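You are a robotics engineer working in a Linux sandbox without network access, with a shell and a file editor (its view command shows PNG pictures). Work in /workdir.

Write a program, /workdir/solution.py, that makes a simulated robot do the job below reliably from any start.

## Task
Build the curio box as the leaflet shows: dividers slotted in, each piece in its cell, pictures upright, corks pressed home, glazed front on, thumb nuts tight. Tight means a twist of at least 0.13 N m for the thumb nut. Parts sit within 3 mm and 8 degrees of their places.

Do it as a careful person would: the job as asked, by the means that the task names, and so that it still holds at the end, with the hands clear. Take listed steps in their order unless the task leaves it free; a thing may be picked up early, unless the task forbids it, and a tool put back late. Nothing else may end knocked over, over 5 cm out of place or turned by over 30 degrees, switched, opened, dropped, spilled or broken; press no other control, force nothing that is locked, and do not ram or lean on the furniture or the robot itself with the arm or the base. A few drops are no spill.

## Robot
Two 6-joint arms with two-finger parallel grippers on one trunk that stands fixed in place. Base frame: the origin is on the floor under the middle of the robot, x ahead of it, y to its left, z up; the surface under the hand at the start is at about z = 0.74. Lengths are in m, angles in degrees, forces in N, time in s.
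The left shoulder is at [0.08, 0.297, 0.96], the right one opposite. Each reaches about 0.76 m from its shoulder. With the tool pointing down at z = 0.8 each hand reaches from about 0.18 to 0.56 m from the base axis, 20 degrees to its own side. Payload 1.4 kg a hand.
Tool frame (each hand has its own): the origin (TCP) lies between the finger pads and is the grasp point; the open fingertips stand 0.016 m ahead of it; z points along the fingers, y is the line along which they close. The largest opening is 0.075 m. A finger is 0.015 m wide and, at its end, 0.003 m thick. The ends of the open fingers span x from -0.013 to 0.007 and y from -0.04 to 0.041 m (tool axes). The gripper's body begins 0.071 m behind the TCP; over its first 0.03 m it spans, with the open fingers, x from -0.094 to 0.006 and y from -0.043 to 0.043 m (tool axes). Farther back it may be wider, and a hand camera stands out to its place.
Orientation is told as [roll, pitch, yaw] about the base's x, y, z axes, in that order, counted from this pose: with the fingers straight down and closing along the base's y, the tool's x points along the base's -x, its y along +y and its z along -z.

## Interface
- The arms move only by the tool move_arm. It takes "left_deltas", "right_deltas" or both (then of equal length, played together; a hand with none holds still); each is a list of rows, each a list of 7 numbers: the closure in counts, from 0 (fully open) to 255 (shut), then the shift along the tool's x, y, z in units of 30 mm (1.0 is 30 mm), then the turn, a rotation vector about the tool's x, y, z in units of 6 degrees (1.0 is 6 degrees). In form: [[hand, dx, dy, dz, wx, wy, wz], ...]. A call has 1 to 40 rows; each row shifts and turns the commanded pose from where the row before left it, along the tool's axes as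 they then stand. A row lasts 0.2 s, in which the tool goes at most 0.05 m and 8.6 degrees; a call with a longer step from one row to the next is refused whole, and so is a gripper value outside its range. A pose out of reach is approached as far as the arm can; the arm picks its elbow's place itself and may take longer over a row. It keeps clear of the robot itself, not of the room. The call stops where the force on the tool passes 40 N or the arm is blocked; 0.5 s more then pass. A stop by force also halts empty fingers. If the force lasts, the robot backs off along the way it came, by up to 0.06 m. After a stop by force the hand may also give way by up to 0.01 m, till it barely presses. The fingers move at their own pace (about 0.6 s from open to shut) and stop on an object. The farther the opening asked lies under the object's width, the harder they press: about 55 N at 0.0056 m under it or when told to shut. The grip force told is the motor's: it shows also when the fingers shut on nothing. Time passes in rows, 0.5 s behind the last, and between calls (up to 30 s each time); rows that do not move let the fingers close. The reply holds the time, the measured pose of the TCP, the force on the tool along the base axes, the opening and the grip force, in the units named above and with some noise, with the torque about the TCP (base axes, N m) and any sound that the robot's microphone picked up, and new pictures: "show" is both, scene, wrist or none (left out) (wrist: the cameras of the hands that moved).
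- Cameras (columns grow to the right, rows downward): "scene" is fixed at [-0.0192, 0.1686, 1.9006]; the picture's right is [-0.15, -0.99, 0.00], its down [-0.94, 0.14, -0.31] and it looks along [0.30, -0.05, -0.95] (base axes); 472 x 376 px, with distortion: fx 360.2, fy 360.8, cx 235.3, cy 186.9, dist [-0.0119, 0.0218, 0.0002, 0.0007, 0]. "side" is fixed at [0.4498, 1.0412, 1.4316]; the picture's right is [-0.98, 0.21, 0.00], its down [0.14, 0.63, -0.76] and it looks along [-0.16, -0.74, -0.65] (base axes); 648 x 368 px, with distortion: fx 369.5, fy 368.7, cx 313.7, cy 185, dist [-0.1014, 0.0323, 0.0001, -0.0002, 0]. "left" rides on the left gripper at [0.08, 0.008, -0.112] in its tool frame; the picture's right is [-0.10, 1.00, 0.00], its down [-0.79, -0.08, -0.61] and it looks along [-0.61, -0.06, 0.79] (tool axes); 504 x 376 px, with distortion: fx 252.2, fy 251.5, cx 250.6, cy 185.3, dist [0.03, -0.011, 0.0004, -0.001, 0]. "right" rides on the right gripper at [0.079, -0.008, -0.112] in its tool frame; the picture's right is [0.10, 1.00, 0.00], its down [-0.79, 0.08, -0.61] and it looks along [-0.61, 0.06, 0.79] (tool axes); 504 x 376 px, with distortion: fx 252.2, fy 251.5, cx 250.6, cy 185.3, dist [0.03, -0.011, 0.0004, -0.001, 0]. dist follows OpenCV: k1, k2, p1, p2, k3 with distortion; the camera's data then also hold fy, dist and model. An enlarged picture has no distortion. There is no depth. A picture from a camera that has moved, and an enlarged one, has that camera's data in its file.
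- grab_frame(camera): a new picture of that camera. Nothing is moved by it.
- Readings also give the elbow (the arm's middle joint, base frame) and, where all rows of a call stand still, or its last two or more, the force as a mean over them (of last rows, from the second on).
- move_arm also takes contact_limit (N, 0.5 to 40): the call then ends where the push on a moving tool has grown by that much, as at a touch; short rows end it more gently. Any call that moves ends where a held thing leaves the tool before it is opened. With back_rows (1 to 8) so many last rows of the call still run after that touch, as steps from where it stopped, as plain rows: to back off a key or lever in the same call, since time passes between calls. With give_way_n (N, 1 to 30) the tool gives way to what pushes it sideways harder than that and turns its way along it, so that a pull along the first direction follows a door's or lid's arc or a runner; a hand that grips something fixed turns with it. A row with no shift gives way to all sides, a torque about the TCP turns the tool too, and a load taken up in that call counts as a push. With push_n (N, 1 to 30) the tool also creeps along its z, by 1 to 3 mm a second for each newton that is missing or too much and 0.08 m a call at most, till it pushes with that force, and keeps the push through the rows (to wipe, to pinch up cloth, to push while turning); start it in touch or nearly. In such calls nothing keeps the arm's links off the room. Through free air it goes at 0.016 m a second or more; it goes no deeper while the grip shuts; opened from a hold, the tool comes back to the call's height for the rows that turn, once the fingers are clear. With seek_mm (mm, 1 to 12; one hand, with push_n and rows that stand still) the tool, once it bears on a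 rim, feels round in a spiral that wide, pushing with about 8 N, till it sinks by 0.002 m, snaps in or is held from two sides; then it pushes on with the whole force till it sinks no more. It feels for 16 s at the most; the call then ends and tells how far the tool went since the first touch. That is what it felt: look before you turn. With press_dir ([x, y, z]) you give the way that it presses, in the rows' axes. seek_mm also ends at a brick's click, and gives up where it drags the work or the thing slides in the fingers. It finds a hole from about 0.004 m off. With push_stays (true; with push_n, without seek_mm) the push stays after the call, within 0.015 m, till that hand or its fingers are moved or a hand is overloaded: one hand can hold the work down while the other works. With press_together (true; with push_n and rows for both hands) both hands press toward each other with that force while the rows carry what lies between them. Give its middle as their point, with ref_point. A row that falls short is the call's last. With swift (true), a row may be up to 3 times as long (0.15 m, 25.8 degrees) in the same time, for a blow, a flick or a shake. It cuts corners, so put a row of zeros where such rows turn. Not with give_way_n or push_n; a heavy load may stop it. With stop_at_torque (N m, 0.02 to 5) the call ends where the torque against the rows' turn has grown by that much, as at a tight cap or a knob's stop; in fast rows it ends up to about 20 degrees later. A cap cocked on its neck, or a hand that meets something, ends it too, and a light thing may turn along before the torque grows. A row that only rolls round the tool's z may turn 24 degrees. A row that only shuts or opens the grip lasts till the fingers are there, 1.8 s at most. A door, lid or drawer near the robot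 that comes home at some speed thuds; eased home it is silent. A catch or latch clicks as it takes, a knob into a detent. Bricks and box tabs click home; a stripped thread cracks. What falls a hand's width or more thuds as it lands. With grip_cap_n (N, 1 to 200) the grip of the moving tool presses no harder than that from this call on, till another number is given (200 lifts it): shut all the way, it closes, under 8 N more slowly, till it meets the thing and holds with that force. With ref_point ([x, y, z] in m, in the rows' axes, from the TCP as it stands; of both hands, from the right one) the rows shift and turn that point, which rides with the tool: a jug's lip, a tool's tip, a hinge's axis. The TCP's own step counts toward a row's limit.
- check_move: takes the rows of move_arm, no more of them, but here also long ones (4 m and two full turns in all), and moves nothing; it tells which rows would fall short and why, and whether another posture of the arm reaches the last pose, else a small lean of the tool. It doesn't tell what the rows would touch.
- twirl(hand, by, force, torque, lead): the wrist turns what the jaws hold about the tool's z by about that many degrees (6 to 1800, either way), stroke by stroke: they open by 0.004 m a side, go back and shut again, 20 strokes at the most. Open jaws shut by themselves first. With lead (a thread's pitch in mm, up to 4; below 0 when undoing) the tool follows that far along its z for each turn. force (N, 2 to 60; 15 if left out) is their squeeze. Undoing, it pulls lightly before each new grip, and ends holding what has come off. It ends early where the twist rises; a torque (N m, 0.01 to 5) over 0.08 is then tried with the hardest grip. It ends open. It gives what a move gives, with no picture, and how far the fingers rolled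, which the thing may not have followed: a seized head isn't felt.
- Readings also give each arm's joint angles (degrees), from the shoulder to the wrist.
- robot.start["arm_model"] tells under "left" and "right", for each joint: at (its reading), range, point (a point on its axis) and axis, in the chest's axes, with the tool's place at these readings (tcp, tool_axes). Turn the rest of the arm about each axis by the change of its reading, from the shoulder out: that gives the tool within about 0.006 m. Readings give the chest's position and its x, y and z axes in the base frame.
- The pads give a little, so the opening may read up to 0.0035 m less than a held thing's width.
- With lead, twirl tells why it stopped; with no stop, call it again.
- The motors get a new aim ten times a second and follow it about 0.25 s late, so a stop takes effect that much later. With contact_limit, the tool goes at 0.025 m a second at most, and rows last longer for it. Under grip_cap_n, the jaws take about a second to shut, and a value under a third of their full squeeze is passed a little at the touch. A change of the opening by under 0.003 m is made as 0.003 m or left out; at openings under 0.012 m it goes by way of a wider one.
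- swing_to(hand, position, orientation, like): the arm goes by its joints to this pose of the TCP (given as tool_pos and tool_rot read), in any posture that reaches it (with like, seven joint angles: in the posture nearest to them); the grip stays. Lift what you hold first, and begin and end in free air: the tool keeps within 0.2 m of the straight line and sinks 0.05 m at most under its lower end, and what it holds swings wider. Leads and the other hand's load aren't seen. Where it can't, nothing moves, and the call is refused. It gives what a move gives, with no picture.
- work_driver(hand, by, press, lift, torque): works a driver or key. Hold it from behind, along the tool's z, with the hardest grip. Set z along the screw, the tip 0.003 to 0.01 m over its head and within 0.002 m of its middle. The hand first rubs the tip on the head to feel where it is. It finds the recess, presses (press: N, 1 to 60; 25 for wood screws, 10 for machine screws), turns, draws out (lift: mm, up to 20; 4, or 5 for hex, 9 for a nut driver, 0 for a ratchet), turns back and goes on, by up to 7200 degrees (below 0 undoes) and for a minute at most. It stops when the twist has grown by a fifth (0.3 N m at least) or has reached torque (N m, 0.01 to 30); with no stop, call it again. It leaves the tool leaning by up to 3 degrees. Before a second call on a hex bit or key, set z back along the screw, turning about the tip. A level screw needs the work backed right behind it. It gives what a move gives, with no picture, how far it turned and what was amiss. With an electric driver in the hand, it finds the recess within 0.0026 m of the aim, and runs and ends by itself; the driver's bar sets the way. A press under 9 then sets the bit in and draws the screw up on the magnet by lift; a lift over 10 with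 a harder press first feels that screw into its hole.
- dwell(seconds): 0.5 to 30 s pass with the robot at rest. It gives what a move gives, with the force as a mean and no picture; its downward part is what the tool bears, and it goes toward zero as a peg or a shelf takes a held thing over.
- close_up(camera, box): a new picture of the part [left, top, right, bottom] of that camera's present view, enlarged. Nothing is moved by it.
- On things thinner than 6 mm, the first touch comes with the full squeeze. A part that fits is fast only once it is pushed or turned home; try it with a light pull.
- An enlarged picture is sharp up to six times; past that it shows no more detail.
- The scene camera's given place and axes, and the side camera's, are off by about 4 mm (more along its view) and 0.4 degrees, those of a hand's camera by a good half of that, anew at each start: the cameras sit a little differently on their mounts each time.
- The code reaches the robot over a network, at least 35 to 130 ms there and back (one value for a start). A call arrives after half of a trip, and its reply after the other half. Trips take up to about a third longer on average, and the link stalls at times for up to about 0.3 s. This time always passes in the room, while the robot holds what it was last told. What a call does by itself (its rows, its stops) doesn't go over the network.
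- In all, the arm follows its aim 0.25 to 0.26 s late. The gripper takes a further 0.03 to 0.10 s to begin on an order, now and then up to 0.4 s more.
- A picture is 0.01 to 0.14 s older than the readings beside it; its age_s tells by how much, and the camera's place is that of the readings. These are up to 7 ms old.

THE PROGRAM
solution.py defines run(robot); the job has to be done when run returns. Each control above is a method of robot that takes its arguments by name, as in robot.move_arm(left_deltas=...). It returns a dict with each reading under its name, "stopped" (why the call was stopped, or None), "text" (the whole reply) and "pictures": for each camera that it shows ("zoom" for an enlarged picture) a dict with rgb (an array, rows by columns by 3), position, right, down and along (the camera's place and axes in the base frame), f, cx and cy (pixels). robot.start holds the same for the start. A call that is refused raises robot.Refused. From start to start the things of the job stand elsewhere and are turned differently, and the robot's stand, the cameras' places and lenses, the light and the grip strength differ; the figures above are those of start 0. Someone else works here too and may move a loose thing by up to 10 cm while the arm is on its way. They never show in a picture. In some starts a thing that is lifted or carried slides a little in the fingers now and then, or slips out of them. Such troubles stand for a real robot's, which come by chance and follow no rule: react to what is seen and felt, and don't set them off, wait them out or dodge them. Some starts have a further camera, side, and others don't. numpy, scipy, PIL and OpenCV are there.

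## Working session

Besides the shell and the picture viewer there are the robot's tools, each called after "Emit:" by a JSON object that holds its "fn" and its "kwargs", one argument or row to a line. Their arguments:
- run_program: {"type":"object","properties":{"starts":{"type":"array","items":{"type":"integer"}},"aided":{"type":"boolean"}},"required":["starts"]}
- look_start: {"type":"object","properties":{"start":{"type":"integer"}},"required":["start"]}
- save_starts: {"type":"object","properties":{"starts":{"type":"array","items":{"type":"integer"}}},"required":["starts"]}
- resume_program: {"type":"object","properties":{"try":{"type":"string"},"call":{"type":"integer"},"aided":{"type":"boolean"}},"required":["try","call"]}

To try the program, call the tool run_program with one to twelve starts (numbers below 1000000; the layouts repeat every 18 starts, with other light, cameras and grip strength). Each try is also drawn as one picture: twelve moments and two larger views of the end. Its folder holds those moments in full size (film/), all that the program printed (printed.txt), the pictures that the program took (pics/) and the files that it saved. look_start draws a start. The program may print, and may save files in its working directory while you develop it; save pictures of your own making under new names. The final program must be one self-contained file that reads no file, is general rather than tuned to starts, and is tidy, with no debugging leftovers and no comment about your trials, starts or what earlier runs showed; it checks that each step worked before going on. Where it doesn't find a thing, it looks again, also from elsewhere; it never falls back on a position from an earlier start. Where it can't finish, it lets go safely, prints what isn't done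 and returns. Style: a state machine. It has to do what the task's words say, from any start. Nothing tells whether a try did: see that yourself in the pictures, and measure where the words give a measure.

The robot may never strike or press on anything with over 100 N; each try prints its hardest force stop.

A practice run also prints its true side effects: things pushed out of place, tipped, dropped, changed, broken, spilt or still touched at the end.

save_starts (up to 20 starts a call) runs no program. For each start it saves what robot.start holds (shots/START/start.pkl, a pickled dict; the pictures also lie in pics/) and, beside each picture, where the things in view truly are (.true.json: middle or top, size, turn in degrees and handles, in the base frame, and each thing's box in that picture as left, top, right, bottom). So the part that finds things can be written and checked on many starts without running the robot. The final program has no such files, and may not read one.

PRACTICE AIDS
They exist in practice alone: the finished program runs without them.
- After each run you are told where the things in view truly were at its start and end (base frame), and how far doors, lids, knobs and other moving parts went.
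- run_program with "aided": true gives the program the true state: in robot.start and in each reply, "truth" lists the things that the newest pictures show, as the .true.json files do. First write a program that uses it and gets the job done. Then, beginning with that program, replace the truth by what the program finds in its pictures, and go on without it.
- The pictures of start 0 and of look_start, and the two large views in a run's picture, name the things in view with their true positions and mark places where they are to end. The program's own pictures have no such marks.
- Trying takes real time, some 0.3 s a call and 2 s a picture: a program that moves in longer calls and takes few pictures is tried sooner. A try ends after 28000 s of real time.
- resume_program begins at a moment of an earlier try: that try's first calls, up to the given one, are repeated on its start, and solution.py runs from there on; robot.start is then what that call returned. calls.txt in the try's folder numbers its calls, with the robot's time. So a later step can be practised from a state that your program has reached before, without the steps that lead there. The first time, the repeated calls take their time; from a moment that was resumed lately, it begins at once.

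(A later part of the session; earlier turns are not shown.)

```bash
cd /workdir; cat src/p9*.py src/pa*.py src/p3*.py
```

```text
# ---------------------------------------------------------------------------------------------
# Feeding a held part into its place

class Insertion:
    """Guides a held part by sight. Poses called `relative` are told from the part's goal.

    For a large part, the other arm is the `helper`: its camera shows from the side how the part hangs in the fingers.
    """
    SPOTS = np.array([(0, 0), (0.8, 0), (-0.8, 0), (0, -0.7), (0, 0.7), (1.6, 0), (-1.6, 0)])
    RISE = 6

    def __init__(self, bench, arm, helper, part, held, goal):
        self.bench, self.arm, self.helper, self.part, self.held, self.goal = bench, arm, helper, part, held, goal
        self.depth, self.bias, self.tool = part.entry - part.goal[2, 3], np.zeros(6), arm.pose
        self.fixes = {}

    def tool_at(self, relative):
        return self.goal @ relative @ inv(self.held)

    def helper_pose(self, terrain):
        """The pose from which the other hand has the best view of the part, clear of the working arm."""
        arm, helper, part = self.arm, self.helper, self.part
        busy = cKDTree(np.vstack([body_points(arm, arm.angles(self.tool_at(at(z=z)))) for z in (0, 0.04, 0.09)]))
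        marks = apply(raised(self.goal, self.depth), part.outline[::1 + len(part.outline) // 60])
        holder = (self.tool_at(at(z=self.depth)), arm.hand()[1] + [WRIST, CAMERA])
        face = self.goal[:3, 1] if part.kind == "divider" else UP
        options = []
        for yaw, lean, distance, row in itertools.product(np.arange(0, 131, 15) * np.sign(SHOULDER[arm.side][1]),
                                                          (0, 12, 24, 36, 48), (0.29, 0.33, 0.38), (-0.15, -0.36)):
            pose = looking_at(helper, marks.mean(0), pointing(yaw * DEG, lean * DEG), distance, row)
            q, camera = helper.angles(pose), pose @ helper.calibration.mounts[helper.side]
            if helper.slack(q) < 6 * DEG or camera[0, 3] < 0.15:
                continue
            body = body_points(helper, q)
            if terrain.clearance(body - UP * 0.02, 12) and busy.query(body[::3])[0].min() > 0.085 + 0.01 * min(part.tries, 3):
                local, rays = apply(inv(camera), marks), marks - camera[:3, 3]
                seen = np.mean((np.abs(local[:, :2] / local[:, 2:]) < [0.93, 0.7]).all(1)
                               & (cast([holder, helper.hand(pose)], camera[:3, 3], rays)[1] > 1))
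                options.append((seen**2 * min(abs(unit(rays.mean(0)) @ face), 0.55) / distance**0.5, pose))
        note("helper", len(options), max([o[0] for o in options] + [0]))  #D
        return max(options, key=lambda option: option[0])[1] if options else None

    def sight(self, arm, hiding):
        """Like the bench's sight. Where the camera is too low to show the case, the last correction holds."""
        picture, tool = self.bench.sight(arm, hiding, self.fixes.get(arm))
        self.fixes[arm] = tool @ inv(arm.pose)
        return picture, tool

    def look(self, wide=False):
        """The part's relative pose."""
        picture, self.tool = self.sight(self.arm, [(self.arm.pose @ self.held, self.part.bulk)])
        if not self.part.small:
            self.fit_large(picture, wide)
        elif wide:
            pose = self.tool @ self.held
            fit = self.bench.close_fit(self.arm, picture, self.tool, self.part, pose, [0.002, 0.0005, 0.002, 0.01, 0.03, 0.01])
            note("  in hand", fit.score, inv(self.tool) @ fit.pose @ inv(self.held))  #D
            if fit.score > 0.6 and np.abs(apply(fit.pose, self.part.points) - apply(pose, self.part.points)).max() > 1.2 * MM:
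                self.held = inv(self.tool) @ fit.pose
        relative = inv(self.goal) @ self.tool @ self.held
        note("  look", relative, self.bench.score, self.arm.force)  #D
        return relative

    def fit_large(self, picture, wide):
        """Measures how a large part hangs in the fingers."""
        bench, part, tool = self.bench, self.part, self.tool
        pictures, holder = [picture], (tool, self.arm.hand()[1] + [CAMERA])
        scenery = [TABLE, (bench.case, bench.marks()), holder]
        if self.helper:
            side, stand = self.sight(self.helper, [holder, (tool @ self.held, part.bulk)])
            pictures.insert(0, close_up(bench.robot, self.helper.side, side, part.around(tool @ self.held, [1.1, 1.1, 1.4])))
            scenery.append(self.helper.hand(stand))

        def fitted(pose, **search):
            return Fit(pictures, pose, part.solids, scenery, [0.004, 0.0005, 0.004, 0.01, 0.05, 0.004], axes=tool,
                       blind=part.kind == "divider", **search)

        held = part.pinched(self.held, self.held[1, :3].round())
        fit = fitted(tool @ held)
        if wide or fit.score < 0.7:
            turned = [tool @ frame(rot_y(angle * DEG)) @ held for angle in (-12, -9, -6, -4, -2, 2, 4, 6, 9, 12)]
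            fit = max(fit, fitted(tool @ held, reach=14, variants=turned), key=lambda fit: fit.score)
        if part.kind == "divider" and fit.score < 0.88:
            slid = [fitted(fit.pose @ at(x * MM)) for x in (-9, -6, -3, 3, 6, 9)]
            fit = max([fit] + [other for other in slid if other.score > fit.score + 0.02], key=lambda fit: fit.score)
        note("  large", fit.score, fit.count, inv(tool) @ fit.pose @ inv(self.held))  #D
        DEV["fit"] = fit  #D
        if fit.score < 0.6: keep("large", pictures[0], fit, scenery)  #D
        if fit.score > 0.4:
            self.held = inv(tool) @ fit.pose

    def align(self, wanted, probes, tolerance):
        """Comes down again and again, learning the arm's error, till the probes are where `wanted` puts them."""
        rounds = [(1.0, 0.01)] * (not self.bias.any()) + [(gain, 0) for gain in (0.8, 0.6, 0.5, 0.5, 0.4, 0.4, 0.4)]
        for gain, height in rounds:
            target = raised(self.tool_at(wanted), height)
            self.arm.come_down(target, self.bias)
            reached = self.look()
            if (np.abs(apply(reached, probes) - apply(wanted, probes)) < np.multiply(tolerance, MM)).all():
                break
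            self.bias += (self.arm.angles(target) - self.arm.angles(self.tool)) * gain
        return reached

    def command(self, poses):
        self.arm.swing(*(self.arm.angles(self.tool_at(relative)) + self.bias for relative in poses))

    def drop_in(self):
        """Lowers the part into its seat, starting a little elsewhere each time it bears on the rim. Tells whether it is in."""
        arm, kind = self.arm, self.part.kind
        probes = np.array([(x, y, 0) for x, y in {"front": STUDS, "block": [(-15, -20), (15, 20)]}.get(kind, [(0, 0)])]) * MM

        def under(height):
            offsets = apply(self.look(), probes) - probes
            return offsets[:, 2].max() < height and np.abs(offsets[:, :2]).max() < 3.2 * MM

        for x, y in self.SPOTS * MM:
            reached = self.align(at(x, y, self.depth + 4.5 * MM), probes, (0.5, 0.45, 2) if len(probes) == 1 else (0.65, 0.65, 2.5))
            arm.sink(reached[2, 3] - self.depth + 4.5 * MM)
            entered = under(max(self.depth - 2 * MM, self.depth / 2))
            if not entered:
                arm.wiggle(2 * MM, 1)
                entered = under(max(self.depth - 2 * MM, self.depth / 2))
            for depth in (self.depth, 3 * MM, 3 * MM) if entered else ():
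                arm.sink(depth, 4)
                arm.wiggle(2 * MM, 1)
                if under(1.5 * MM + 0.5 * MM * (kind == "front")):
                    return True
            arm.line(raised(self.tool_at(at(x, y, self.depth)), 0.012), step=10 * MM)
        return False

    def slot_in(self):
        """Feeds a divider in, first the end near the hand, then the other one. Tells whether it is down."""
        grip, half = inv(self.held), self.part.points[:, 0].max()
        end = np.sign(grip[0, 3] if abs(grip[0, 3]) > 0.012 else grip[0, 0])
        ends = np.array([[end * half, 0, 0], [-end * half, 0, 0]])

        def posed(height, rise, near=0.0, far=0.0, back=0.0):
            """The near end at a height over the rim, the far end higher, each of them aside, and both drawn back (all in mm)."""
            turn = rot_z(end * (near - far) * MM / 2 / half) @ rot_y(end * rise * MM / 2 / half)
            return at(end * (half + back * MM), near * MM, self.depth + height * MM) @ frame(turn) @ at(-end * half)

        def offsets():
            """How far each end is from the mouth of its groove, in mm."""
            return (apply(self.look(), ends) - ends - UP * self.depth) / MM

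        def enters(index, aside):
            """Lowers one end into its groove, and moves it to and fro where it bears on the rim."""
            height, back = (-4, 0) if index == 0 else (-5 - self.RISE, 1.5)
            self.command([posed(height + above, self.RISE, aside, aside, back) for above in (4, 2, 0)])
            for amount in (3, 6, 9, 0):
                now = offsets()[:index + 1]
                if now[index, 2] < -1.5 - 0.5 * index or not amount:
                    return now[index, 2] < -1.5 and (np.abs(now[:, :2]) < 2.2).all()
                self.command([posed(height, self.RISE, aside + way * amount * (1 - index), aside + way * amount * (1 + index / 2), back)
                              for way in (0.5, 1, 1, 0, -0.5, -1, -1, 0, 0.5, 0)])

        for aside in (0, 0.5, -0.5):
            self.align(posed(4, self.RISE, aside, aside), ends, [(0.8, 0.45, 2), (3, 0.8, 3)])
            if enters(0, aside) and enters(1, aside):
                break
            self.command([posed(height, self.RISE, aside, aside) for height in (0, 6, 12)])
        else:
            return False
        height = -4 - self.RISE / 2
        for _ in range(8):
            self.command([posed(height - step, 0) for step in (4, 8, 12)])
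            now = offsets()[:, 2]
            if now.mean() > height - 2:
                if now.max() < 4 - self.depth / MM:
                    return True
                self.arm.wiggle(2 * MM)
            height = now.mean()
        return False


# ---------------------------------------------------------------------------------------------
# Pressing a cork and screwing a nut

def press_cork(bench, arm, target):
    """Presses with the shut fingertips, which `target` sets on the cork. Tells whether the cork has gone home."""
    bias = np.zeros(6)
    arm.line(raised(target, 0.016))
    for gain in (1.0, 0.7, 0.5):
        arm.come_down(raised(target, 0.005), bias)
        bias += (arm.angles(raised(target, 0.005)) - arm.angles(bench.sight(arm)[1])) * gain

    def bear(forces, pause):
        arm.swing(*(arm.leaning(arm.angles(target) + bias, FINGERTIP, -UP * force) for force in forces), pause=pause)

    def height_under(*forces):
        bear(forces, 2)
        tool = bench.sight(arm)[1]
        note("  press", forces[-1], (apply(inv(target), apply(tool, FINGERTIP)) - FINGERTIP) / MM, (apply(tool, FINGERTIP)[2] - TABLE_Z) / MM, arm.force, bench.score, true_of("cork", tool))  #D
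        return (apply(tool, FINGERTIP)[2] - TABLE_Z) / MM

    snaps, before = arm.heard, height_under(0, 3, 6, 8)
    bear((12, 16, 20, 23, 26, 28), 3)
    note("  pressed", arm.force)  #D
    after = height_under(22, 16, 10, 6)
    arm.line(raised(target, 0.01), raised(target, HOVER))
    note("  snaps", arm.heard - snaps)  #D
    return arm.heard > snaps or after < min(before - 0.9, CORK_HOME + 17.5) or after < CORK_HOME + 16.6


class Screwing:
    """Screws a nut down in strokes. Each goes clockwise through `angle` from the tool's pose `start`."""
    PITCH, NEAR, STEP, TIGHT = 0.8, 1.4, 6 * DEG, 0.2

    def __init__(self, bench, arm, nut, grip):
        cost, start, self.angle = stroke(arm, nut.pose, grip, bench.terrain(nut))
        note("  stroke", cost, self.angle / DEG, inv(start) @ arm.pose)  #D
        if cost == np.inf:
            raise Trouble("there is no room to turn it")
        self.bench, self.arm, self.nut, self.start = bench, arm, nut, inv(nut.pose) @ start
        self.height, self.bias, self.free = NUT_CAUGHT, np.zeros(6), []

    def nut_at(self, lift=0.0):
        return raised(self.bench.case @ self.nut.goal, (self.height + lift - NUT_CAUGHT) * MM)

    def tool_at(self, angle, lift=0.0):
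        return self.nut_at(lift) @ at(yaw=-angle) @ self.start

    def arc(self, first, last, lift, bias):
        angles = np.linspace(first, last, int(abs(last - first) / (7.5 * DEG)) + 2)[1:]
        return [self.arm.angles(self.tool_at(angle, lift)) + bias for angle in angles]

    def back(self):
        """Opens the jaws and turns back."""
        self.arm.jaws(NUT_OPENING)
        self.arm.swing(*self.arc(self.angle, 0, 2, self.bias), *self.arc(0, 0, 0, self.bias))

    def measure(self):
        """Measures the nut's height and how far the open jaws are off it. Tells whether the nut is seen on its stud."""
        bench, arm = self.bench, self.arm
        picture, tool = bench.sight(arm)
        fit = bench.close_fit(arm, picture, tool, self.nut, self.nut_at(), [0.0005, 0.0005, 0.003] + [0.002] * 3, np.eye(3), depths=())
        note("  nut", self.height, (fit.pose[2, 3] - TABLE_Z) / MM, fit.score, inv(self.nut_at()) @ fit.pose, "tool", inv(self.tool_at(0)) @ tool, bench.score)  #D
        seen = fit.score > 0.45 and gap_xy(fit.pose, self.nut_at()) < 2.5 * MM
        if seen:
            self.height = np.clip((self.height + (fit.pose[2, 3] - TABLE_Z) / MM) / 2, NUT_SEATED - 0.5, NUT_CAUGHT + 0.5)
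        self.bias += (arm.angles(self.tool_at(0)) - arm.angles(tool)) * 0.5
        lack = inv(tool) @ self.tool_at(0)
        bench.follow_case(arm, tool, 0.3)
        if norm(lack[:3, 3]) > 3 * MM:
            arm.nudge(arm.pose @ lack)
        return seen

    def grasp(self):
        """Shuts the jaws with the hardest grip. Tells whether they hold the nut."""
        self.arm.jaws(0, grip_cap_n=200)
        return 14 * MM < self.arm.width < 22 * MM

    def turn(self):
        """One stroke, in small steps once the nut is nearly down. Tells whether it is tight."""
        arm, twists = self.arm, []
        steps = int(self.angle / self.STEP) if self.height < NUT_SEATED + self.NEAR else 2
        for first, last in itertools.pairwise(np.linspace(0, self.angle, steps + 1)):
            arm.swing(*self.arc(first, last, -2, 0))
            twists.append(arm.torque[2])
            if steps > 2 and len(twists) > 1 and np.mean(twists[-2:]) > np.median(self.free or [0.06]) + self.TIGHT:
                note("  tight", np.array(twists) * 100, self.free)  #D
                return True
        note("  twists", np.array(twists) * 100, arm.force, arm.width / MM)  #D
        self.free += twists * (steps == 2)
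        self.height = max(self.height - self.PITCH * self.angle / (2 * np.pi), NUT_SEATED - 0.5)
        return False


# ---------------------------------------------------------------------------------------------
# Models, in millimetres, each with its origin under its middle

MAT, DARK, SHADE, PAPER = (165, 178, 156), (74, 73, 75), (30, 29, 30), (205, 190, 160)
BRASS, FINGER = (205, 160, 60), (58, 58, 60)
PIGMENT = {"blue": (80, 118, 188), "red": (190, 84, 72), "green": (96, 158, 84)}
THREAD = {"red": (160, 45, 50), "black": (55, 52, 58)}
PAINT = {"watch": (197, 189, 182), "bee": (225, 191, 105), "fish": (235, 168, 108)}
DRAWINGS = {
    "watch": "8858567577 5625246374 2222223243 2111112224 1124332115 2357774416 2456865505 "
             "4675458713 4688478713 4577667505 3466656217 5346330068 6643003798 5787778887",
    "bee": "4445689987 4555689986 5545578886 5544346665 5554015665 3334005433 3222003333 "
           "4443114676 4433015575 4433014565 4544444554 5555544444 5555544444 4555544444",
    "fish": "4434237654 3443023665 3343003554 3345435444 3345423444 3454422344 4675322343 "
            "5775322333 6665322333 8764323333 9853223343 9844213343 7644114344 6433223434"}
CELLS = {"blue jar": (-96, 32), "bee block": (-32, 32), "red reel": (32, 32), "green jar": (96, 32),
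         "watch block": (-96, -32), "red jar": (-32, -32), "fish block": (32, -32), "black reel": (96, -32)}
STUDS = [(-131, -67), (131, 67), (131, -67), (-131, 67)]
FLOOR, SEAT_TOP, PEG_TOP, RIM, STUD_TOP = 6.0, 11.0, 28.0, 42.0, 55.5


def dim(colour, share=0.58):
    return tuple(share * np.array(colour))


def slab(x, y, z0, z1, top, side, middle=(0, 0), step=6 * MM):
    return Box((middle[0] - x / 2, middle[1] - y / 2, z0), (middle[0] + x / 2, middle[1] + y / 2, z1), top, side, step)


def fence(outer, inner, z0, z1, top, side, middle=(0, 0)):
    bars = []
    for sign in (-1, 1):
        x, y = np.add(middle, sign * np.add(outer, inner) / 4)
        bars += [slab(outer[0], (outer[1] - inner[1]) / 2, z0, z1, top, side, (middle[0], y)),
                 slab((outer[0] - inner[0]) / 2, outer[1], z0, z1, top, side, (x, middle[1]))]
    return bars


def case_model():
    lining = FLOOR + 0.2
    solids = [slab(253, 125, 1, lining, PAPER, SHADE)] + fence((271, 143), (253, 125), 1, RIM, DARK, SHADE)
    solids += [Round(x, y, 2.43, RIM, STUD_TOP, BRASS, dim(BRASS, 0.9), count=8) for x, y in STUDS]
    for name, (x, y) in CELLS.items():
        variety, kind = name.split()
        if kind == "jar":
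            solids += [Round(x, y, 17.95, lining, SEAT_TOP, PIGMENT[variety], dim(PIGMENT[variety]), bore=14.6)]
        elif kind == "reel":
            solids += [Round(x, y, 17.6, lining, lining + 0.3, THREAD[variety], THREAD[variety]),
                       Round(x, y, 3.42, lining, PEG_TOP - 1, (215, 175, 130), (130, 95, 60), count=8)]
        else:
            solids += fence((38.15, 48.15), (31.25, 41.25), lining, SEAT_TOP, (190, 145, 105), (50, 35, 20), (x, y))
    return solids


@functools.lru_cache(maxsize=None)
def finger_models(width_mm, colour=UNKNOWN, margin=0.0):
    """Both fingers in the tool frame. A section gives z, the near and the far edge's x and the thickness."""
    sections = [(16.3, 5.5, -6, 0.5), (14.3, 7, -7.7, 2), (6, 7, -15.2, 3.6), (-4, 7, -22.4, 5.2), (-14, 7, -29, 7.4),
                (-26, 7, -36.2, 12.5), (-40, 7, -59, 18.3), (-56, 7, -80, 25), (-70, 7, -80, 25)]
    return [Hull([(x, sign * (width_mm / 2 + 0.5 + y), z + margin) for z, near, far, thick in pair
                  for x in (near + margin, far - margin) for y in (-margin, thick + margin)], colour, 2 * MM)
            for sign in (-1, 1) for pair in zip(sections, sections[1:])]


def jar_model(colour):
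    return [Round(0, 0, 12, 1.8, 15, colour, dim(np.add(colour, MAT), 0.33), count=40)]


def reel_model(thread):
    pale = (232, 193, 148)
    return [Round(0, 0, 12.94, 26.9, 30, pale, dim(pale, 0.7), count=40), Round(0, 0, 3.96, 30, 30.02, SHADE, SHADE),
            Round(0, 0, 12.24, 3.1, 26.9, SHADE, dim(thread, 0.65), count=40),
            Round(0, 0, 12.94, 0, 3.1, pale, dim(pale, 0.7), count=40)]


def divider_model(length, slots, half, top, side):
    """A board with slots at these x through its lower (0) or upper (1) half."""
    ends = [-length / 2, *(x + d for x in slots for d in (-1.75, 1.75)), length / 2]
    return ([Box((a, -1.5, 0), (b, 1.5, 35), top, side, 3 * MM) for a, b in zip(ends[::2], ends[1::2])]
            + [slab(3.5, 3, 17.5 * (1 - half), 17.5 * (2 - half), top, side, (x, 0), 20 * MM) for x in slots])


def block_hull(xs, ys, zs, step=12 * MM):
    return Hull(list(itertools.product(xs, ys, zs)), step=step)


PALM = block_hull((-97, 9), (-48, 48), (-101, -64))
WRIST = block_hull((-90, -10), (-35, 35), (-200, -101))
CAMERA = block_hull((68, 106), (-24, 24), (-142, -102), step=8 * MM)
CASE = case_model()
RACK = [slab(305, 96, 0, 14, (190, 155, 115), (135, 115, 82), step=5 * MM)]
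LONG_DIVIDER = divider_model(258, (-64, 0, 64), 1, (100, 160, 148), (55, 108, 100))
SHORT_DIVIDER = divider_model(130, (0,), 0, (240, 225, 192), (165, 147, 118))
RACK_SLOTS = [(258, (0, 34)), (130, (-80, 0)), (130, (80, 0)), (130, (0, -34))]
FULL_RACK = RACK + [slab(length, 3, 5, 40, like[0].top, like[0].side, middle)
                    for (length, middle), like in zip(RACK_SLOTS, [LONG_DIVIDER] + 3 * [SHORT_DIVIDER])]
GLASS = [Round(0, 0, 14, 0, 0.9, PAPER, SHADE, foot=13.45, count=0), Round(0, 0, 14, 0.9, 15.95, PAPER, MAT, count=40),
         Round(0, 0, 10.8, 15.95, 18.45, PAPER, SHADE, foot=14, count=40),
         Round(0, 0, 10.8, 18.45, 23, PAPER, MAT, count=40), Round(0, 0, 9.25, 23, 23.02, SHADE, SHADE, count=40)]
CORK = [Round(0, 0, 11.45, 6.4, 16, (218, 170, 113), (115, 90, 58), count=48), Round(0, 0, 9, 0, 6.4, SHADE, SHADE, count=0)]
NUT = [Round(0, 0, 9.95, 4, 13, BRASS, dim(BRASS, 0.6), count=48), Round(0, 0, 2.75, 13, 13.02, (60, 35, 10), SHADE),
       Round(0, 0, 6.3, 0, 4, SHADE, SHADE, count=0)]
FRONT = (fence((285, 157), (250, 123), 0, 6, DARK, dim(DARK, 0.8)) + [slab(14, 123, 0, 6, DARK, dim(DARK, 0.8))]
         + [Round(0, 0, 9.8, 15, 27, BRASS, dim(BRASS, 0.7), count=32), Round(0, 0, 5, 6, 15, BRASS, dim(BRASS), count=0)]
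         + [Round(x, y, 3.05, 6, 6.05, (10, 10, 10), SHADE, count=12) for x, y in STUDS])
FRONT_PANE = [slab(285, 157, 0, 6, DARK, DARK), Round(0, 0, 10, 6, 27, BRASS, BRASS)]
PLATE = (on_table(0, 0), [block_hull((-120, 168), (-445, 445), (100, 123))])
TABLE = (on_table(0, 0), [Box((-500, -1500, -30), (1500, 1500, 0), MAT, MAT)])
EASEL = [Hull([(x, y, z) for y in (-213, 213) for x, z in ((0, 0), (152, 264), (155, 264), (260, 0))])]
LEAFLET = [Hull([(x, y, z) for y in (-210, 210) for x, z in ((0, 0), (152, 264), (160, 0), (155, 264))],
                (206, 198, 186), 8 * MM)]
```

```bash
cd /workdir; cat src/p4*.py src/p5*.py; cat dev/hooks.py
```

```text
# ---------------------------------------------------------------------------------------------
# Calibration and arm motion

NO_LOAD = np.zeros((0, 3))


class Calibration:
    """A Kalman filter for what the readings get wrong, and for the place of the case.

    Per arm it holds the joints' offsets and sag, a drift of the TCP that the joints take up, the tilt of the base and
    the camera's seat. The drift about cancels the offsets in the middle of the arm's range.
    """
    PART = {"left": slice(0, 20), "right": slice(20, 40)}
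    MIDDLE = np.array([0, 32, 99, 49, 0, 0]) * DEG

    def __init__(self):
        mean = np.r_[np.zeros(6), np.array([0.03, 0.03, 0.4]) * DEG, np.zeros(11)]
        spread = np.r_[np.array([0.8, 0.6, 0.6, 4, 1.8, 3.5, 0.02, 0.05, 0.2]) * DEG, np.full(3, 4 * MM),
                       np.full(2, 0.7 * DEG), np.full(3, 2.2 * MM), np.full(3, 0.2 * DEG)]
        motion, torques = leverage("left", self.MIDDLE)
        ties = np.eye(20)
        ties[9:12, :9] = -np.c_[motion[:3], motion[:3, 1:4] * torques]
        self.state = np.r_[ties @ mean, ties @ mean, 0, 0, 0]
        self.covariance = block_diag(*[ties * spread**2 @ ties.T] * 2, np.zeros((3, 3)))
        self.pivots = {side: frame(None, forward(side, self.MIDDLE)[0][:3, 3]) for side in SIDES}
        self.mounts = {}

    def own(self, side, state=None):
        return (self.state if state is None else state)[self.PART[side]]

    def base(self, side, state=None):
        return self.pivots[side] @ frame(rot([*self.own(side, state)[12:14], 0])) @ inv(self.pivots[side])

    def error(self, side, q, state=None):
        """What the joints' true angles differ by from these readings."""
        own, (motion, torques) = self.own(side, state), leverage(side, q)
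        error = own[:6] + np.linalg.solve(motion.T @ motion + 1e-4 * np.eye(6), own[9:12] @ motion[:3])
        error[1:4] += own[6:9] * torques
        return error

    def tool(self, side, q, state=None):
        return self.base(side, state) @ forward(side, q + self.error(side, q, state))[0]

    def camera(self, side, q, state=None):
        return self.tool(side, q, state) @ self.mounts[side] @ twist(self.own(side, state)[14:])

    def case(self, state=None):
        return on_table(*(self.state if state is None else state)[40:])

    def angles(self, side, pose):
        """The joint readings at which the tool truly has this pose, or comes as near to it as it can.

        The elbow's error grows as the inverse of its bend, so each round solves for the bend directly.
        """
        true = inverse(side, inv(self.base(side)) @ pose)
        true[2] = max(true[2], STRAIGHT)
        q = true + FOLDING * max(50 * DEG - true[2], 0)
        for _ in range(4):
            error = self.error(side, q)
            product = error[2] * (q[2] - STRAIGHT)
            bend = max(true[2] - STRAIGHT, 4 * DEG, 2 * np.sqrt(max(product, 0)))
            q = true - error
            q += FOLDING * (STRAIGHT + (bend + np.sqrt(abs(bend**2 - 4 * product))) / 2 - q[2])
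        return q

    def expect_case(self, pose):
        """Starts anew from the scene camera's word on where the case is."""
        self.state[40:] = *pose[:2, 3], yaw_of(pose)
        self.covariance = block_diag(self.covariance[:40, :40], np.diag([6 * MM, 6 * MM, 0.5 * DEG]) ** 2)

    def update(self, side, q, fit, body, noise):
        """Takes in the fit of a body whose pose `body(state)` gives. Tells whether it was credible enough for that."""
        camera, axes, expected = self.camera(side, q), fit.axes, inv(body(self.state))

        def apparent(state):
            return untwist(inv(axes) @ camera @ inv(self.camera(side, q, state)) @ body(state) @ expected @ axes)

        seen = untwist(inv(axes) @ fit.pose @ expected @ axes)
        noise = np.linalg.inv(fit.information * 0.3 + 1e-3 * np.eye(6)) + np.diag(noise) ** 2
        used = np.r_[np.arange(40)[self.PART[side]], 40:43]
        state, H = self.state.copy(), np.zeros((6, 43))
        for _ in range(2):
            here = apparent(state)
            H[:, used] = np.array([apparent(state + 1e-5 * step) - here for step in np.eye(43)[used]]).T / 1e-5
            spread = H @ self.covariance @ H.T + noise
            gain = self.covariance @ H.T @ np.linalg.inv(spread)
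            miss = seen - here + H @ (state - self.state)
            state = self.state + gain @ miss
        note("    surprise", np.sqrt(miss @ np.linalg.solve(spread, miss) / 6))  #D
        if miss @ np.linalg.solve(spread, miss) > 6 * 4**2:
            return False
        self.state, self.covariance = state, self.covariance - gain @ spread @ gain.T
        return True


class Arm:
    """One arm, moved and read in true poses. `load` holds points of what it carries, in the tool frame."""
    PLAY = np.array([0.8, 0.6, 0.6, 0.5, 0.8, 0.8]) * DEG
    KEEP_OFF = np.array([2, 2, 5, 1.5, 2, 2]) * DEG
    STIFFNESS = np.array([80.0, 80, 80, 40, 10, 10])

    def __init__(self, robot, side, calibration):
        self.robot, self.side, self.calibration = robot, side, calibration
        self.closure, self.load, self.heard, self.in_step = 0.0, NO_LOAD, 0, True
        self.take(robot.start)
        self.command = self.reading
        calibration.mounts[side] = inv(self.reading) @ Picture(robot.start["pictures"][side]).pose

    def take(self, reply):
        roll, pitch, yaw = np.array(reply[self.side + "_tool_rot"]) * DEG
        self.reading = frame(rot_z(yaw) @ rot_y(pitch) @ rot_x(roll) @ DOWN, reply[self.side + "_tool_pos"])
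        self.q = inverse(self.side, self.reading)
        self.width = reply[self.side + "_width"]
        self.force = np.array(reply[self.side + "_ft_force"])
        self.torque = np.array(reply[self.side + "_wrist_torque"])
        self.reply = reply

    @property
    def pose(self):
        return self.calibration.tool(self.side, self.q)

    @property
    def camera(self):
        return self.calibration.camera(self.side, self.q)

    @property
    def aim(self):
        """The true pose that the command stands for."""
        return self.calibration.tool(self.side, inverse(self.side, self.command))

    def angles(self, pose):
        return self.calibration.angles(self.side, pose)

    def true(self, q):
        return q + self.calibration.error(self.side, q)

    def slack(self, q):
        """How far the nearest joint is from its limit, as read or in truth. The elbow counts less, as it nears its end fast."""
        both = np.array([q, self.true(q)])
        room = np.minimum(both.min(0) - JOINT_LOW, JOINT_HIGH - both.max(0))
        room[2] = (min(room[2], q[2] - np.ptp(both[:, 2]) - JOINT_LOW[2]) - 6 * DEG) * 0.5
        return room.min()

    def paced(self, start, goal):
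        """The poses, one a row, on the way between two joint readings. A nearly straight elbow moves slowly,
        and so does the arm where the readings' error changes fast."""
        shares = np.linspace(0, 1, 2 + int(np.abs(goal - start).max() / (4 * DEG)))
        path = start + (goal - start) * shares[:, None]
        ways = np.array([untwist(inv(a) @ b) for a, b in itertools.pairwise(forward(self.side, q)[0] for q in path)])
        elbow = np.abs(np.diff(path[:, 2])) / (np.interp(path[1:, 2] / DEG, (45, 85), (2.5, 6)) * DEG)
        drift = np.abs(np.diff([self.true(q) - q for q in path], axis=0)).max(1) / DEG
        rows = np.r_[0, np.cumsum(np.max([norm(ways[:, :3]) / 0.045, norm(ways[:, 3:]) / (7.8 * DEG), elbow, drift], axis=0) + 1e-6)]
        return [forward(self.side, start + (goal - start) * share)[0]
                for share in np.interp(np.linspace(0, rows[-1], int(rows[-1]) + 2)[1:], rows, shares)]

    def swing(self, *waypoints, pause=0, **options):
        """Goes by the joints through these joint readings, each kept inside the limits."""
        steps = []
        for q in waypoints:
            for pose in self.paced(inverse(self.side, self.command), np.clip(q, JOINT_LOW + self.KEEP_OFF, JOINT_HIGH - self.KEEP_OFF)):
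                steps.append(untwist(inv(self.command) @ pose))
                self.command = pose
        rows = [[float(v) for v in (self.closure, *step[:3] / 0.03, *step[3:] / (6 * DEG))]
                for step in steps + [np.zeros(6)] * pause]
        for first in range(0, len(rows), 40):
            self.take(self.robot.move_arm(**{self.side + "_deltas": rows[first:first + 40]}, **options))
            self.heard += self.reply["text"].count("heard: snap")
            if self.reply["stopped"] or "out of reach" in self.reply["text"]:
                self.command, self.in_step = self.reading, False
                raise Trouble(f"the {self.side} arm stopped: {self.reply['stopped'] or 'it fell short'}")

    def send(self, poses, **options):
        self.swing(*map(self.angles, poses), **options)

    def get_in_step(self):
        """After a stop or hard work the robot's commanded pose is only roughly known; an absolute move sets it anew."""
        roll, pitch, yaw = Rotation.from_matrix(self.command[:3, :3] @ DOWN).as_euler("xyz", degrees=True)
        self.in_step = False
        with contextlib.suppress(self.robot.Refused):
            self.take(self.robot.swing_to(hand=self.side, position=self.command[:3, 3].tolist(), orientation=[roll, pitch, yaw],
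                                          like=list(self.reply[self.side + "_joint angles"])))
            self.in_step = True
        note("  in step", self.in_step, inv(self.command) @ self.reading)  #D

    def line(self, *targets, step=40 * MM, turn=7 * DEG, **options):
        """Goes straight through these true poses."""
        poses, last = [], self.aim
        for target in targets:
            way = untwist(inv(last) @ target)
            count = int(max(norm(way[:3]) / step, norm(way[3:]) / turn)) + 1
            poses += [blend(last, target, (k + 1) / count) for k in range(count)]
            last = target
        self.send(poses, **options)

    def nudge(self, target, gain=1.0, **options):
        """Moves the command by what the tool lacks of this true pose."""
        way = untwist(inv(self.pose) @ target) * gain
        count = int(max(norm(way[:3]) / 0.01, norm(way[3:]) / (4 * DEG))) + 1
        lead = inverse(self.side, self.command) - self.q
        self.swing(*(self.angles(self.pose @ twist(way * (k + 1) / count)) + lead for k in range(count)), **options)

    def settle(self, target, across=0.8 * MM, height=1.5 * MM, tries=5):
        for _ in range(tries):
            if gap_xy(self.pose, target) < across and abs(self.pose[2, 3] - target[2, 3]) < height:
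                break
            self.nudge(target, 0.8)

    def come_down(self, target, bias):
        """Backs off and comes down to the pose, with the joints' play taken up the same way each time."""
        high, middle, low = (self.angles(raised(target, height)) + bias for height in (0.01, 0.004, 0))
        way = np.sign(low - high)
        way[[0, 4, 5]] = 1
        back = high - way * self.PLAY
        self.swing(self.angles(raised(self.aim, 0.008)), back, back, high, high, middle, low)

    def sink(self, depth, rows=3):
        self.send([raised(self.aim, -depth * (k + 1) / rows) for k in range(rows)])

    def wiggle(self, radius, turns=2):
        """Circles about the command, wider where the arm is softer."""
        ring = [[radius * np.cos(a), (radius + 1.5 * MM) * np.sin(a), 0] for a in np.arange(6 * turns) * np.pi / 3]
        self.send([shifted(self.aim, rot_z(self.q[0]) @ offset) for offset in ring] + [self.aim])

    def leaning(self, q, point, force):
        """The joint command that makes a point of the tool, held up at these joint readings, bear with this force."""
        lever = forward(self.side, self.true(q))[0][:3, :3] @ point
        return q + np.r_[force, np.cross(lever, force)] @ leverage(self.side, self.true(q))[0] / self.STIFFNESS

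    def jaws(self, width, **options):
        self.closure = float(np.clip(255 * (1 - width / 0.075), 0, 255))
        self.swing(pause=1, **options)

    def hand(self, tool=None, margin=1.5):
        """The hand as a body that hides things."""
        return self.pose if tool is None else tool, finger_models(round(self.width / MM), UNKNOWN, margin) + [PALM]

    def picture(self):
        picture = Picture(self.robot.grab_frame(camera=self.side)["pictures"][self.side])
        picture.pose = self.camera
        return picture


def enlarged(robot, camera, whole, low, high):
    """A part of a camera's view, with its pose carried over from the whole picture."""
    picture = Picture(robot.close_up(camera=camera, box=[int(round(v)) for v in (*low, *high)])["pictures"]["zoom"])
    picture.pose = whole.pose @ inv(whole.told) @ picture.told
    return picture


def close_up(robot, camera, whole, points):
    """An enlarged picture that holds these points."""
    pixels = np.clip(whole.pixels(points), 0, whole.size)
    half = whole.size / 2 * np.clip((np.ptp(pixels, axis=0) / whole.size).max(), 1 / 6, 1)
    middle = np.clip((pixels.min(0) + pixels.max(0)) / 2, half, whole.size - half)
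    return enlarged(robot, camera, whole, middle - half, middle + half)


# ---------------------------------------------------------------------------------------------
# Free space

class Terrain:
    """A height map of what stands on the table, widened by several margins. Well beyond the mat, all counts as taken."""
    MARGINS = (1, 2, 4, 7, 12)
    ORIGIN, SHAPE = np.array([0.0, -0.8]), (1000, 1700)

    def __init__(self, bodies, leaflet=on_table(0.8, 0), mat=np.array([[0.9, -0.8], [0.9, 0.9]])):
        heights = np.zeros(self.SHAPE, np.uint8)
        footprints = [apply(pose, solid.corners()) for pose, solids in bodies for solid in solids]
        footprints += [apply(leaflet, block_hull((x, 200), (-215, 215), (0, (x + 4) * 1.73)).corners())
                       for x in range(0, 150, 4)]
        for corners in sorted(footprints, key=lambda corners: corners[:, 2].max()):
            outline = cv2.convexHull(np.round((corners[:, :2] - self.ORIGIN)[:, ::-1] / MM * 8).astype(np.int32))
            cv2.fillConvexPoly(heights, outline, min((corners[:, 2].max() - TABLE_Z) / MM, 255), shift=3)
        heights[:165, 360:1240] = 123
        for shoulder in SHOULDER.values():
            cv2.circle(heights, np.round((shoulder[:2] - self.ORIGIN)[::-1] / MM).astype(int).tolist(), 64, 254, -1)
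        right, left = (mat[:, 1].min() - 0.12 - self.ORIGIN[1]) / MM, (mat[:, 1].max() + 0.12 - self.ORIGIN[1]) / MM
        heights[240:, :max(int(right), 0)] = heights[240:, int(left):] = 210
        heights[int(max(mat[:, 0].max(), leaflet[0, 3] + 0.19) / MM) + 10:] = 255
        self.maps = [cv2.dilate(heights, cv2.getStructuringElement(cv2.MORPH_ELLIPSE, (2 * m + 1, 2 * m + 1)))
                     for m in self.MARGINS]

    def clearance(self, points, least=0):
        """The widest margin, in mm, by which all points stay beside what is higher than they are."""
        i, j = np.clip(np.round((points[:, :2] - self.ORIGIN) / MM), 0, np.subtract(self.SHAPE, 1)).astype(int).T
        height = np.minimum((points[:, 2] - TABLE_Z) / MM, 255)
        for margin, heights in list(zip(self.MARGINS, self.maps))[::-1]:
            if margin >= least and (height > heights[i, j]).all():
                return margin
        return 0

    def shows(self, eye, point):
        """Whether the line of sight passes over everything."""
        return self.clearance(np.linspace(point, eye, 40)) > 0


@functools.lru_cache(maxsize=None)
def hand_points(width_mm):
    """Points on the hand in the tool frame; those far from the fingertips stand out by a margin."""
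    fingers = np.vstack([hull.edges()[0] for hull in finger_models(width_mm)])
    fingers[:, 0] *= np.where((fingers[:, 0] < 0) & (fingers[:, 2] < 0), 1.18, 1)
    points = [fingers[fingers[:, 2] > -30 * MM], fingers[::6]]
    points += [part for hull in (PALM, WRIST, CAMERA) for part in (hull.edges()[0], hull.corners())]
    return np.vstack(points)


def arm_points(arm, q):
    """Points under the forearm and the wrist."""
    places = forward(arm.side, arm.true(q))[1]
    spine = np.vstack([np.linspace(places[2], places[3], 6), places[4]])
    return (spine[:, None] + 0.035 * np.array([[1, 0, -1], [-1, 0, -1], [0, 1, -1], [0, -1, -1]])).reshape(-1, 3)


def body_points(arm, q):
    """Points on the hand, its load and the arm at these joint readings."""
    hand = np.vstack([hand_points(int(arm.width / MM))[::3], arm.load])
    return np.vstack([apply(arm.calibration.tool(arm.side, q), hand), arm_points(arm, q)])


def arm_body(arm):
    """The whole arm as a body that hides things."""
    places = forward(arm.side, arm.true(arm.q))[1]
    cube = block_hull(*[(-45, 45)] * 3).corners()
    links = [Hull(np.vstack([a + cube, b + cube]) / MM) for a, b in zip(places[1:], places[2:])]
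    return np.eye(4), links + [Posed(arm.pose, solid) for solid in arm.hand()[1] + [WRIST, CAMERA]]


def plan_swing(arm, goal, terrain, other):
    """Joint waypoints from where the arm is to `goal`, drawn back as far as it takes to pass freely."""
    others = cKDTree(body_points(other, other.q))

    def apart(points):
        return others.query(points[::4], distance_upper_bound=0.1)[0].min()

    def free(a, b):
        count = int(np.abs(b - a).max() / (3 * DEG)) + 2
        for k in range(1, count):
            q = a + (b - a) * k / count
            room = 15 * MM * min(1.0, np.abs(q - arm.q).max() / (12 * DEG), np.abs(q - goal).max() / (12 * DEG))
            world = body_points(arm, q)
            if apart(world) < berth:
                return False
            if not terrain.clearance(world - UP * room, least=7 if room > 14 * MM else 1):
                return False
        return True

    def retreats(q):
        """Places to draw back to from these joint readings: straight up, or by the shoulder."""
        up = [arm.angles(raised(arm.calibration.tool(arm.side, q), height)) for height in (0.04, 0.08, 0.13)]
        back = [np.clip(q + angle * DEG * np.array([0, -1, 0.45, 0.4, 0, 0]), JOINT_LOW + 0.17, JOINT_HIGH - 0.17)
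                for angle in (12, 24, 40, 60, 80)]
        return [q] + [via for via in up + back if arm.slack(via) > 2 * DEG and free(q, via)]

    berth = min(0.07, *(0.85 * apart(body_points(arm, q)) for q in (arm.q, goal)))
    if free(arm.q, goal):
        return [goal]
    routes = [[arm.q, a, b, goal] for a, b in itertools.product(retreats(arm.q), retreats(goal))]
    for _, a, b, _ in sorted(routes, key=lambda route: np.abs(np.diff(route, axis=0)).max(1).sum()):
        if free(a, b):
            return [via for via in (a, b) if via is not arm.q and via is not goal] + [goal]
    return None


def looking_at(arm, point, axes, distance, row=-0.25):
    """The tool pose with these axes that shows the point over the fingertips."""
    mount = arm.calibration.mounts[arm.side]
    return frame(axes, point - axes @ apply(mount, np.array([0, row, 1]) * distance))


def bearing(side, point):
    return np.arctan2(point[1] - SHOULDER[side][1], point[0] - SHOULDER[side][0])


def viewpoints(arms, points, terrain):
    """Arms and tool poses whose camera shows these points, the best first."""
    middle, options = points.mean(0), []
    for arm, yaw, lean, distance in itertools.product(arms, (0, -25, 25, -50, 50), (25, 10, 40, 55), (0.2, 0.27, 0.36)):
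        pose = looking_at(arm, middle, pointing(bearing(arm.side, middle) + yaw * DEG, lean * DEG), distance)
        q = arm.angles(pose)
        if arm.slack(q) > 4 * DEG and terrain.clearance(body_points(arm, q) - UP * 0.025, 12):
            eye = (pose @ arm.calibration.mounts[arm.side])[:3, 3]
            seen = np.mean([terrain.shows(eye, point) for point in points])
            options.append((seen - distance + 0.5 * unit(eye - middle)[2] - 0.1 * abs(q[0]), arm, pose))
    return [option[1:] for option in sorted(options, key=lambda option: -option[0])]


# ---- development hooks (never in the final program)
import os, re, pickle, time, traceback, json, resource
np.set_printoptions(precision=1, suppress=True, linewidth=400)
DEV = dict(log=None, n=0, t=0.0, kept=0, truth={}, job=None, state='')
def _fmt(a):
    if isinstance(a, np.ndarray) and a.shape == (4, 4):
        v = untwist(a); return '[' + ' '.join(f'{x:.1f}' for x in v[:3] / MM) + ' | ' + ' '.join(f'{x:.1f}' for x in v[3:] / DEG) + ']'
    if isinstance(a, np.ndarray):
        return '[' + ' '.join(f'{x:.1f}' for x in a.ravel()) + ']'
    if isinstance(a, (float, np.floating)): return f'{a:.2f}'
    if isinstance(a, (tuple, list)): return '(' + ' '.join(map(_fmt, a)) + ')'
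    if isinstance(a, dict): return '{' + ', '.join(f'{k}: {_fmt(v)}' for k, v in a.items()) + '}'
    return str(a)
def note(*a):
    if DEV['log'] is None: DEV['log'] = open('log.txt', 'w', 1)
    print(' '.join(map(_fmt, a)), file=DEV['log'])
def keep(tag, picture, fit=None, scenery=None, when=True):
    if not (when or CONFIG.get('all')) or DEV['kept'] > CONFIG.get('max', 250): return
    os.makedirs('k', exist_ok=True); DEV['kept'] += 1; name = f"k/{DEV['n']:04d}_{tag}"
    im = np.ascontiguousarray(picture.rgb).copy()
    if fit is not None:
        for view in fit.views:
            if view.picture is picture:
                for u, w in zip(picture.pixels(apply(fit.pose, view.points)), getattr(view, 'weight', np.zeros(len(view.points)))):
                    cv2.circle(im, (int(round(u[0] * 8)), int(round(u[1] * 8))), 7, (255, 0, 0) if w > .3 else (0, 0, 255), -1, cv2.LINE_AA, 3)
    cv2.imwrite(name + '.jpg', im[..., ::-1], [cv2.IMWRITE_JPEG_QUALITY, 88])
    job = DEV['job']; d = dict(rgb=cv2.imencode('.png', picture.rgb)[1], pose=picture.pose, told=picture.told, focal=picture.focal, centre=picture.centre,
             job=snapshot(job), fit=fit and dict(pose=fit.pose, start=fit.start, axes=fit.axes, score=fit.score), scenery=[b[0] for b in scenery or ()], truth=DEV['truth'])
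    pickle.dump(d, open(name + '.pkl', 'wb'))
    if when: note('    kept', name)
def true_of(name, near):
    kind = name.split()[-1]; first = name.split()[0]; out = []
    for key, things in DEV['truth'].items():
        if kind in key and (first in key or kind == 'front'): out += things
    case = DEV['truth'].get('black curio case')
    if not out or not case or near is None: return None
    t = min(out, key=lambda t: norm(np.array(t['centre'][:2]) - near[:2, 3])); job = DEV['job']
    yaw = case[0]['yaw'] * DEG; yaw += np.pi * round(wrap(yaw_of(job.bench.case) - yaw) / np.pi)
    C = on_table(*case[0]['centre'][:2], yaw)
    return apply(inv(C), t['centre']) / MM, 'tilt', t.get('tilt'), 'yaw', wrap(t['yaw'] * DEG - yaw) / DEG, t.get('foot_top_z'), 'case', inv(job.bench.case) @ C
def true_at(name, near, robot):
    robot.grab_frame(camera=DEV['job'].route.arm.side); kind = name.split()[-1]; first = name.split()[0]
    out = [t for key, things in DEV['truth'].items() if kind in key and first in key for t in things]
    if not out: return None
    t = min(out, key=lambda t: norm(np.array(t['centre'][:2]) - near[:2, 3])); return np.array(t['centre']) / MM, t.get('tilt'), t['yaw']
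def true_rack(robot):
    robot.grab_frame(camera=DEV['job'].route.arm.side)
    return [(np.array(t['centre']) / MM - [0, 0, 740], t.get('tilt')) for key, things in DEV['truth'].items() if 'divider' in key or 'rack' in key for t in things if t['centre'][1] < -.05]
class Logged:
    def __init__(s, r):
        s.r = r; s.start = r.start; s.Refused = r.Refused; s.see(r.start)
        if r.start['time'] > 0: s.start = {**pickle.load(open('/workdir/shots/0/start.pkl', 'rb')), 'time': r.start['time']}
    def see(s, reply):
        DEV['t'] = reply.get('time', DEV['t']); T = {}
        for t in reply.get('truth') or []: T.setdefault(t['name'], []).append(t)
        DEV['truth'] = {**DEV['truth'], **T}
        for line in (reply.get('text') or '').split('\n') if 'time' in reply and DEV['n'] else ():
            if line and not line.startswith(('left_', 'right_', 'chest', 'time:', 'picture', 'truth', 'Picture', 'stops so far')) and 'allow a turn' not in line: note('    TEXT', DEV['n'], line[:260])
    def __getattr__(s, k):
        f = getattr(s.r, k)
        def g(**kw):
            DEV['n'] += 1; reply = f(**kw); s.see(reply)
            for side in SIDES:
                if side + '_deltas' in kw and k == 'move_arm':
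                    if 'calls' not in DEV: DEV['calls'] = open('moves.txt', 'w', 1)
                    arm = DEV['job'] and DEV['job'].arms[side == 'right']; rows = kw[side + '_deltas']; p = np.array(reply[side + '_tool_pos'])
                    print(DEV['n'], side[0], len(rows), f"c{rows[-1][0]:.0f}", kw.get('grip_cap_n', ''), 'p', _fmt(p / MM - [0, 0, 740]), 'lag', arm and _fmt((arm.command[:3, 3] - p) / MM + 1e-9), 'q', _fmt(np.array(reply[side + '_joint angles'])),
                          'F', _fmt(np.array(reply[side + '_ft_force'])), f"w {reply[side + '_width'] / MM:.1f} {reply[side + '_finger_force']}", file=DEV['calls'])
            return reply
        return g
def snapshot(job):
    b = job.bench; r = job.route
    return dict(n=DEV['n'], cal=dict(job.calibration.__dict__), bench={k: v for k, v in b.__dict__.items() if k not in ('robot', 'parts')},
                parts=[{k: v for k, v in p.__dict__.items() if k in PART_KEYS} for p in b.parts],
                arms=[{k: v for k, v in a.__dict__.items() if k not in ('robot', 'calibration', 'reply')} for a in job.arms],
                job={k: v for k, v in job.__dict__.items() if isinstance(v, (bool, int, float, np.ndarray, type(None))) and k != 'route'},
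                part=b.parts.index(job.part), route=r and {**r._asdict(), 'arm': job.arms.index(r.arm)}, state=DEV['state'])
PART_KEYS = ('pose', 'placed', 'done', 'tries', 'goal')
def restore(job, d):
    job.calibration.__dict__.update(d['cal']); job.bench.__dict__.update(d['bench']); job.__dict__.update(d['job'])
    for p, v in zip(job.bench.parts, d['parts']): p.__dict__.update(v)
    for a, v in zip(job.arms, d['arms']): a.__dict__.update(v)
    job.part = job.bench.parts[d['part']]; job.route = d['route'] and Route(**{**d['route'], 'arm': job.arms[d['route']['arm']]})
try: CONFIG = json.load(open('/workdir/dev/config.json'))
except Exception: CONFIG = {}
def start_number():
    m = re.search(r'start(\d+)', os.getcwd()); return m.group(1) if m else ''
def resumed(job, state):
    DEV['job'] = job
    if job.robot.start['time'] > 0:
        d = pickle.load(open(CONFIG['resume'], 'rb')); restore(job, d); DEV['n'] = d['n']; state = getattr(job, d['state'])
        for p in job.bench.parts: p.tries = 0
    return state
def entered(job, state):
    DEV['state'] = state.__name__; only = CONFIG.get('only', {}).get(start_number()) or CONFIG.get('only', {}).get('all')
    if only and state == job.choose:
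        for p in job.bench.parts:
            if not any(w in p.name for w in only): p.done = True
    note(f"== {state.__name__} {job.part.name} call {DEV['n']} t {DEV['t']:.0f} cpu {time.process_time():.0f} mem {resource.getrusage(resource.RUSAGE_SELF).ru_maxrss // 1024}")
    os.makedirs('ck', exist_ok=True); pickle.dump(snapshot(job), open(f"ck/{DEV['n']:04d}_{state.__name__}.pkl", 'wb'))
    if DEV['t'] > CONFIG.get('until', 1e9) and state != job.finish: raise SystemExit
def crashed(job):
    note('CRASH', traceback.format_exc()); print('CRASH', traceback.format_exc()[-300:]); DEV['crashes'] = DEV.get('crashes', 0) + 1
    return job.recover if DEV['crashes'] < 2 else None
```

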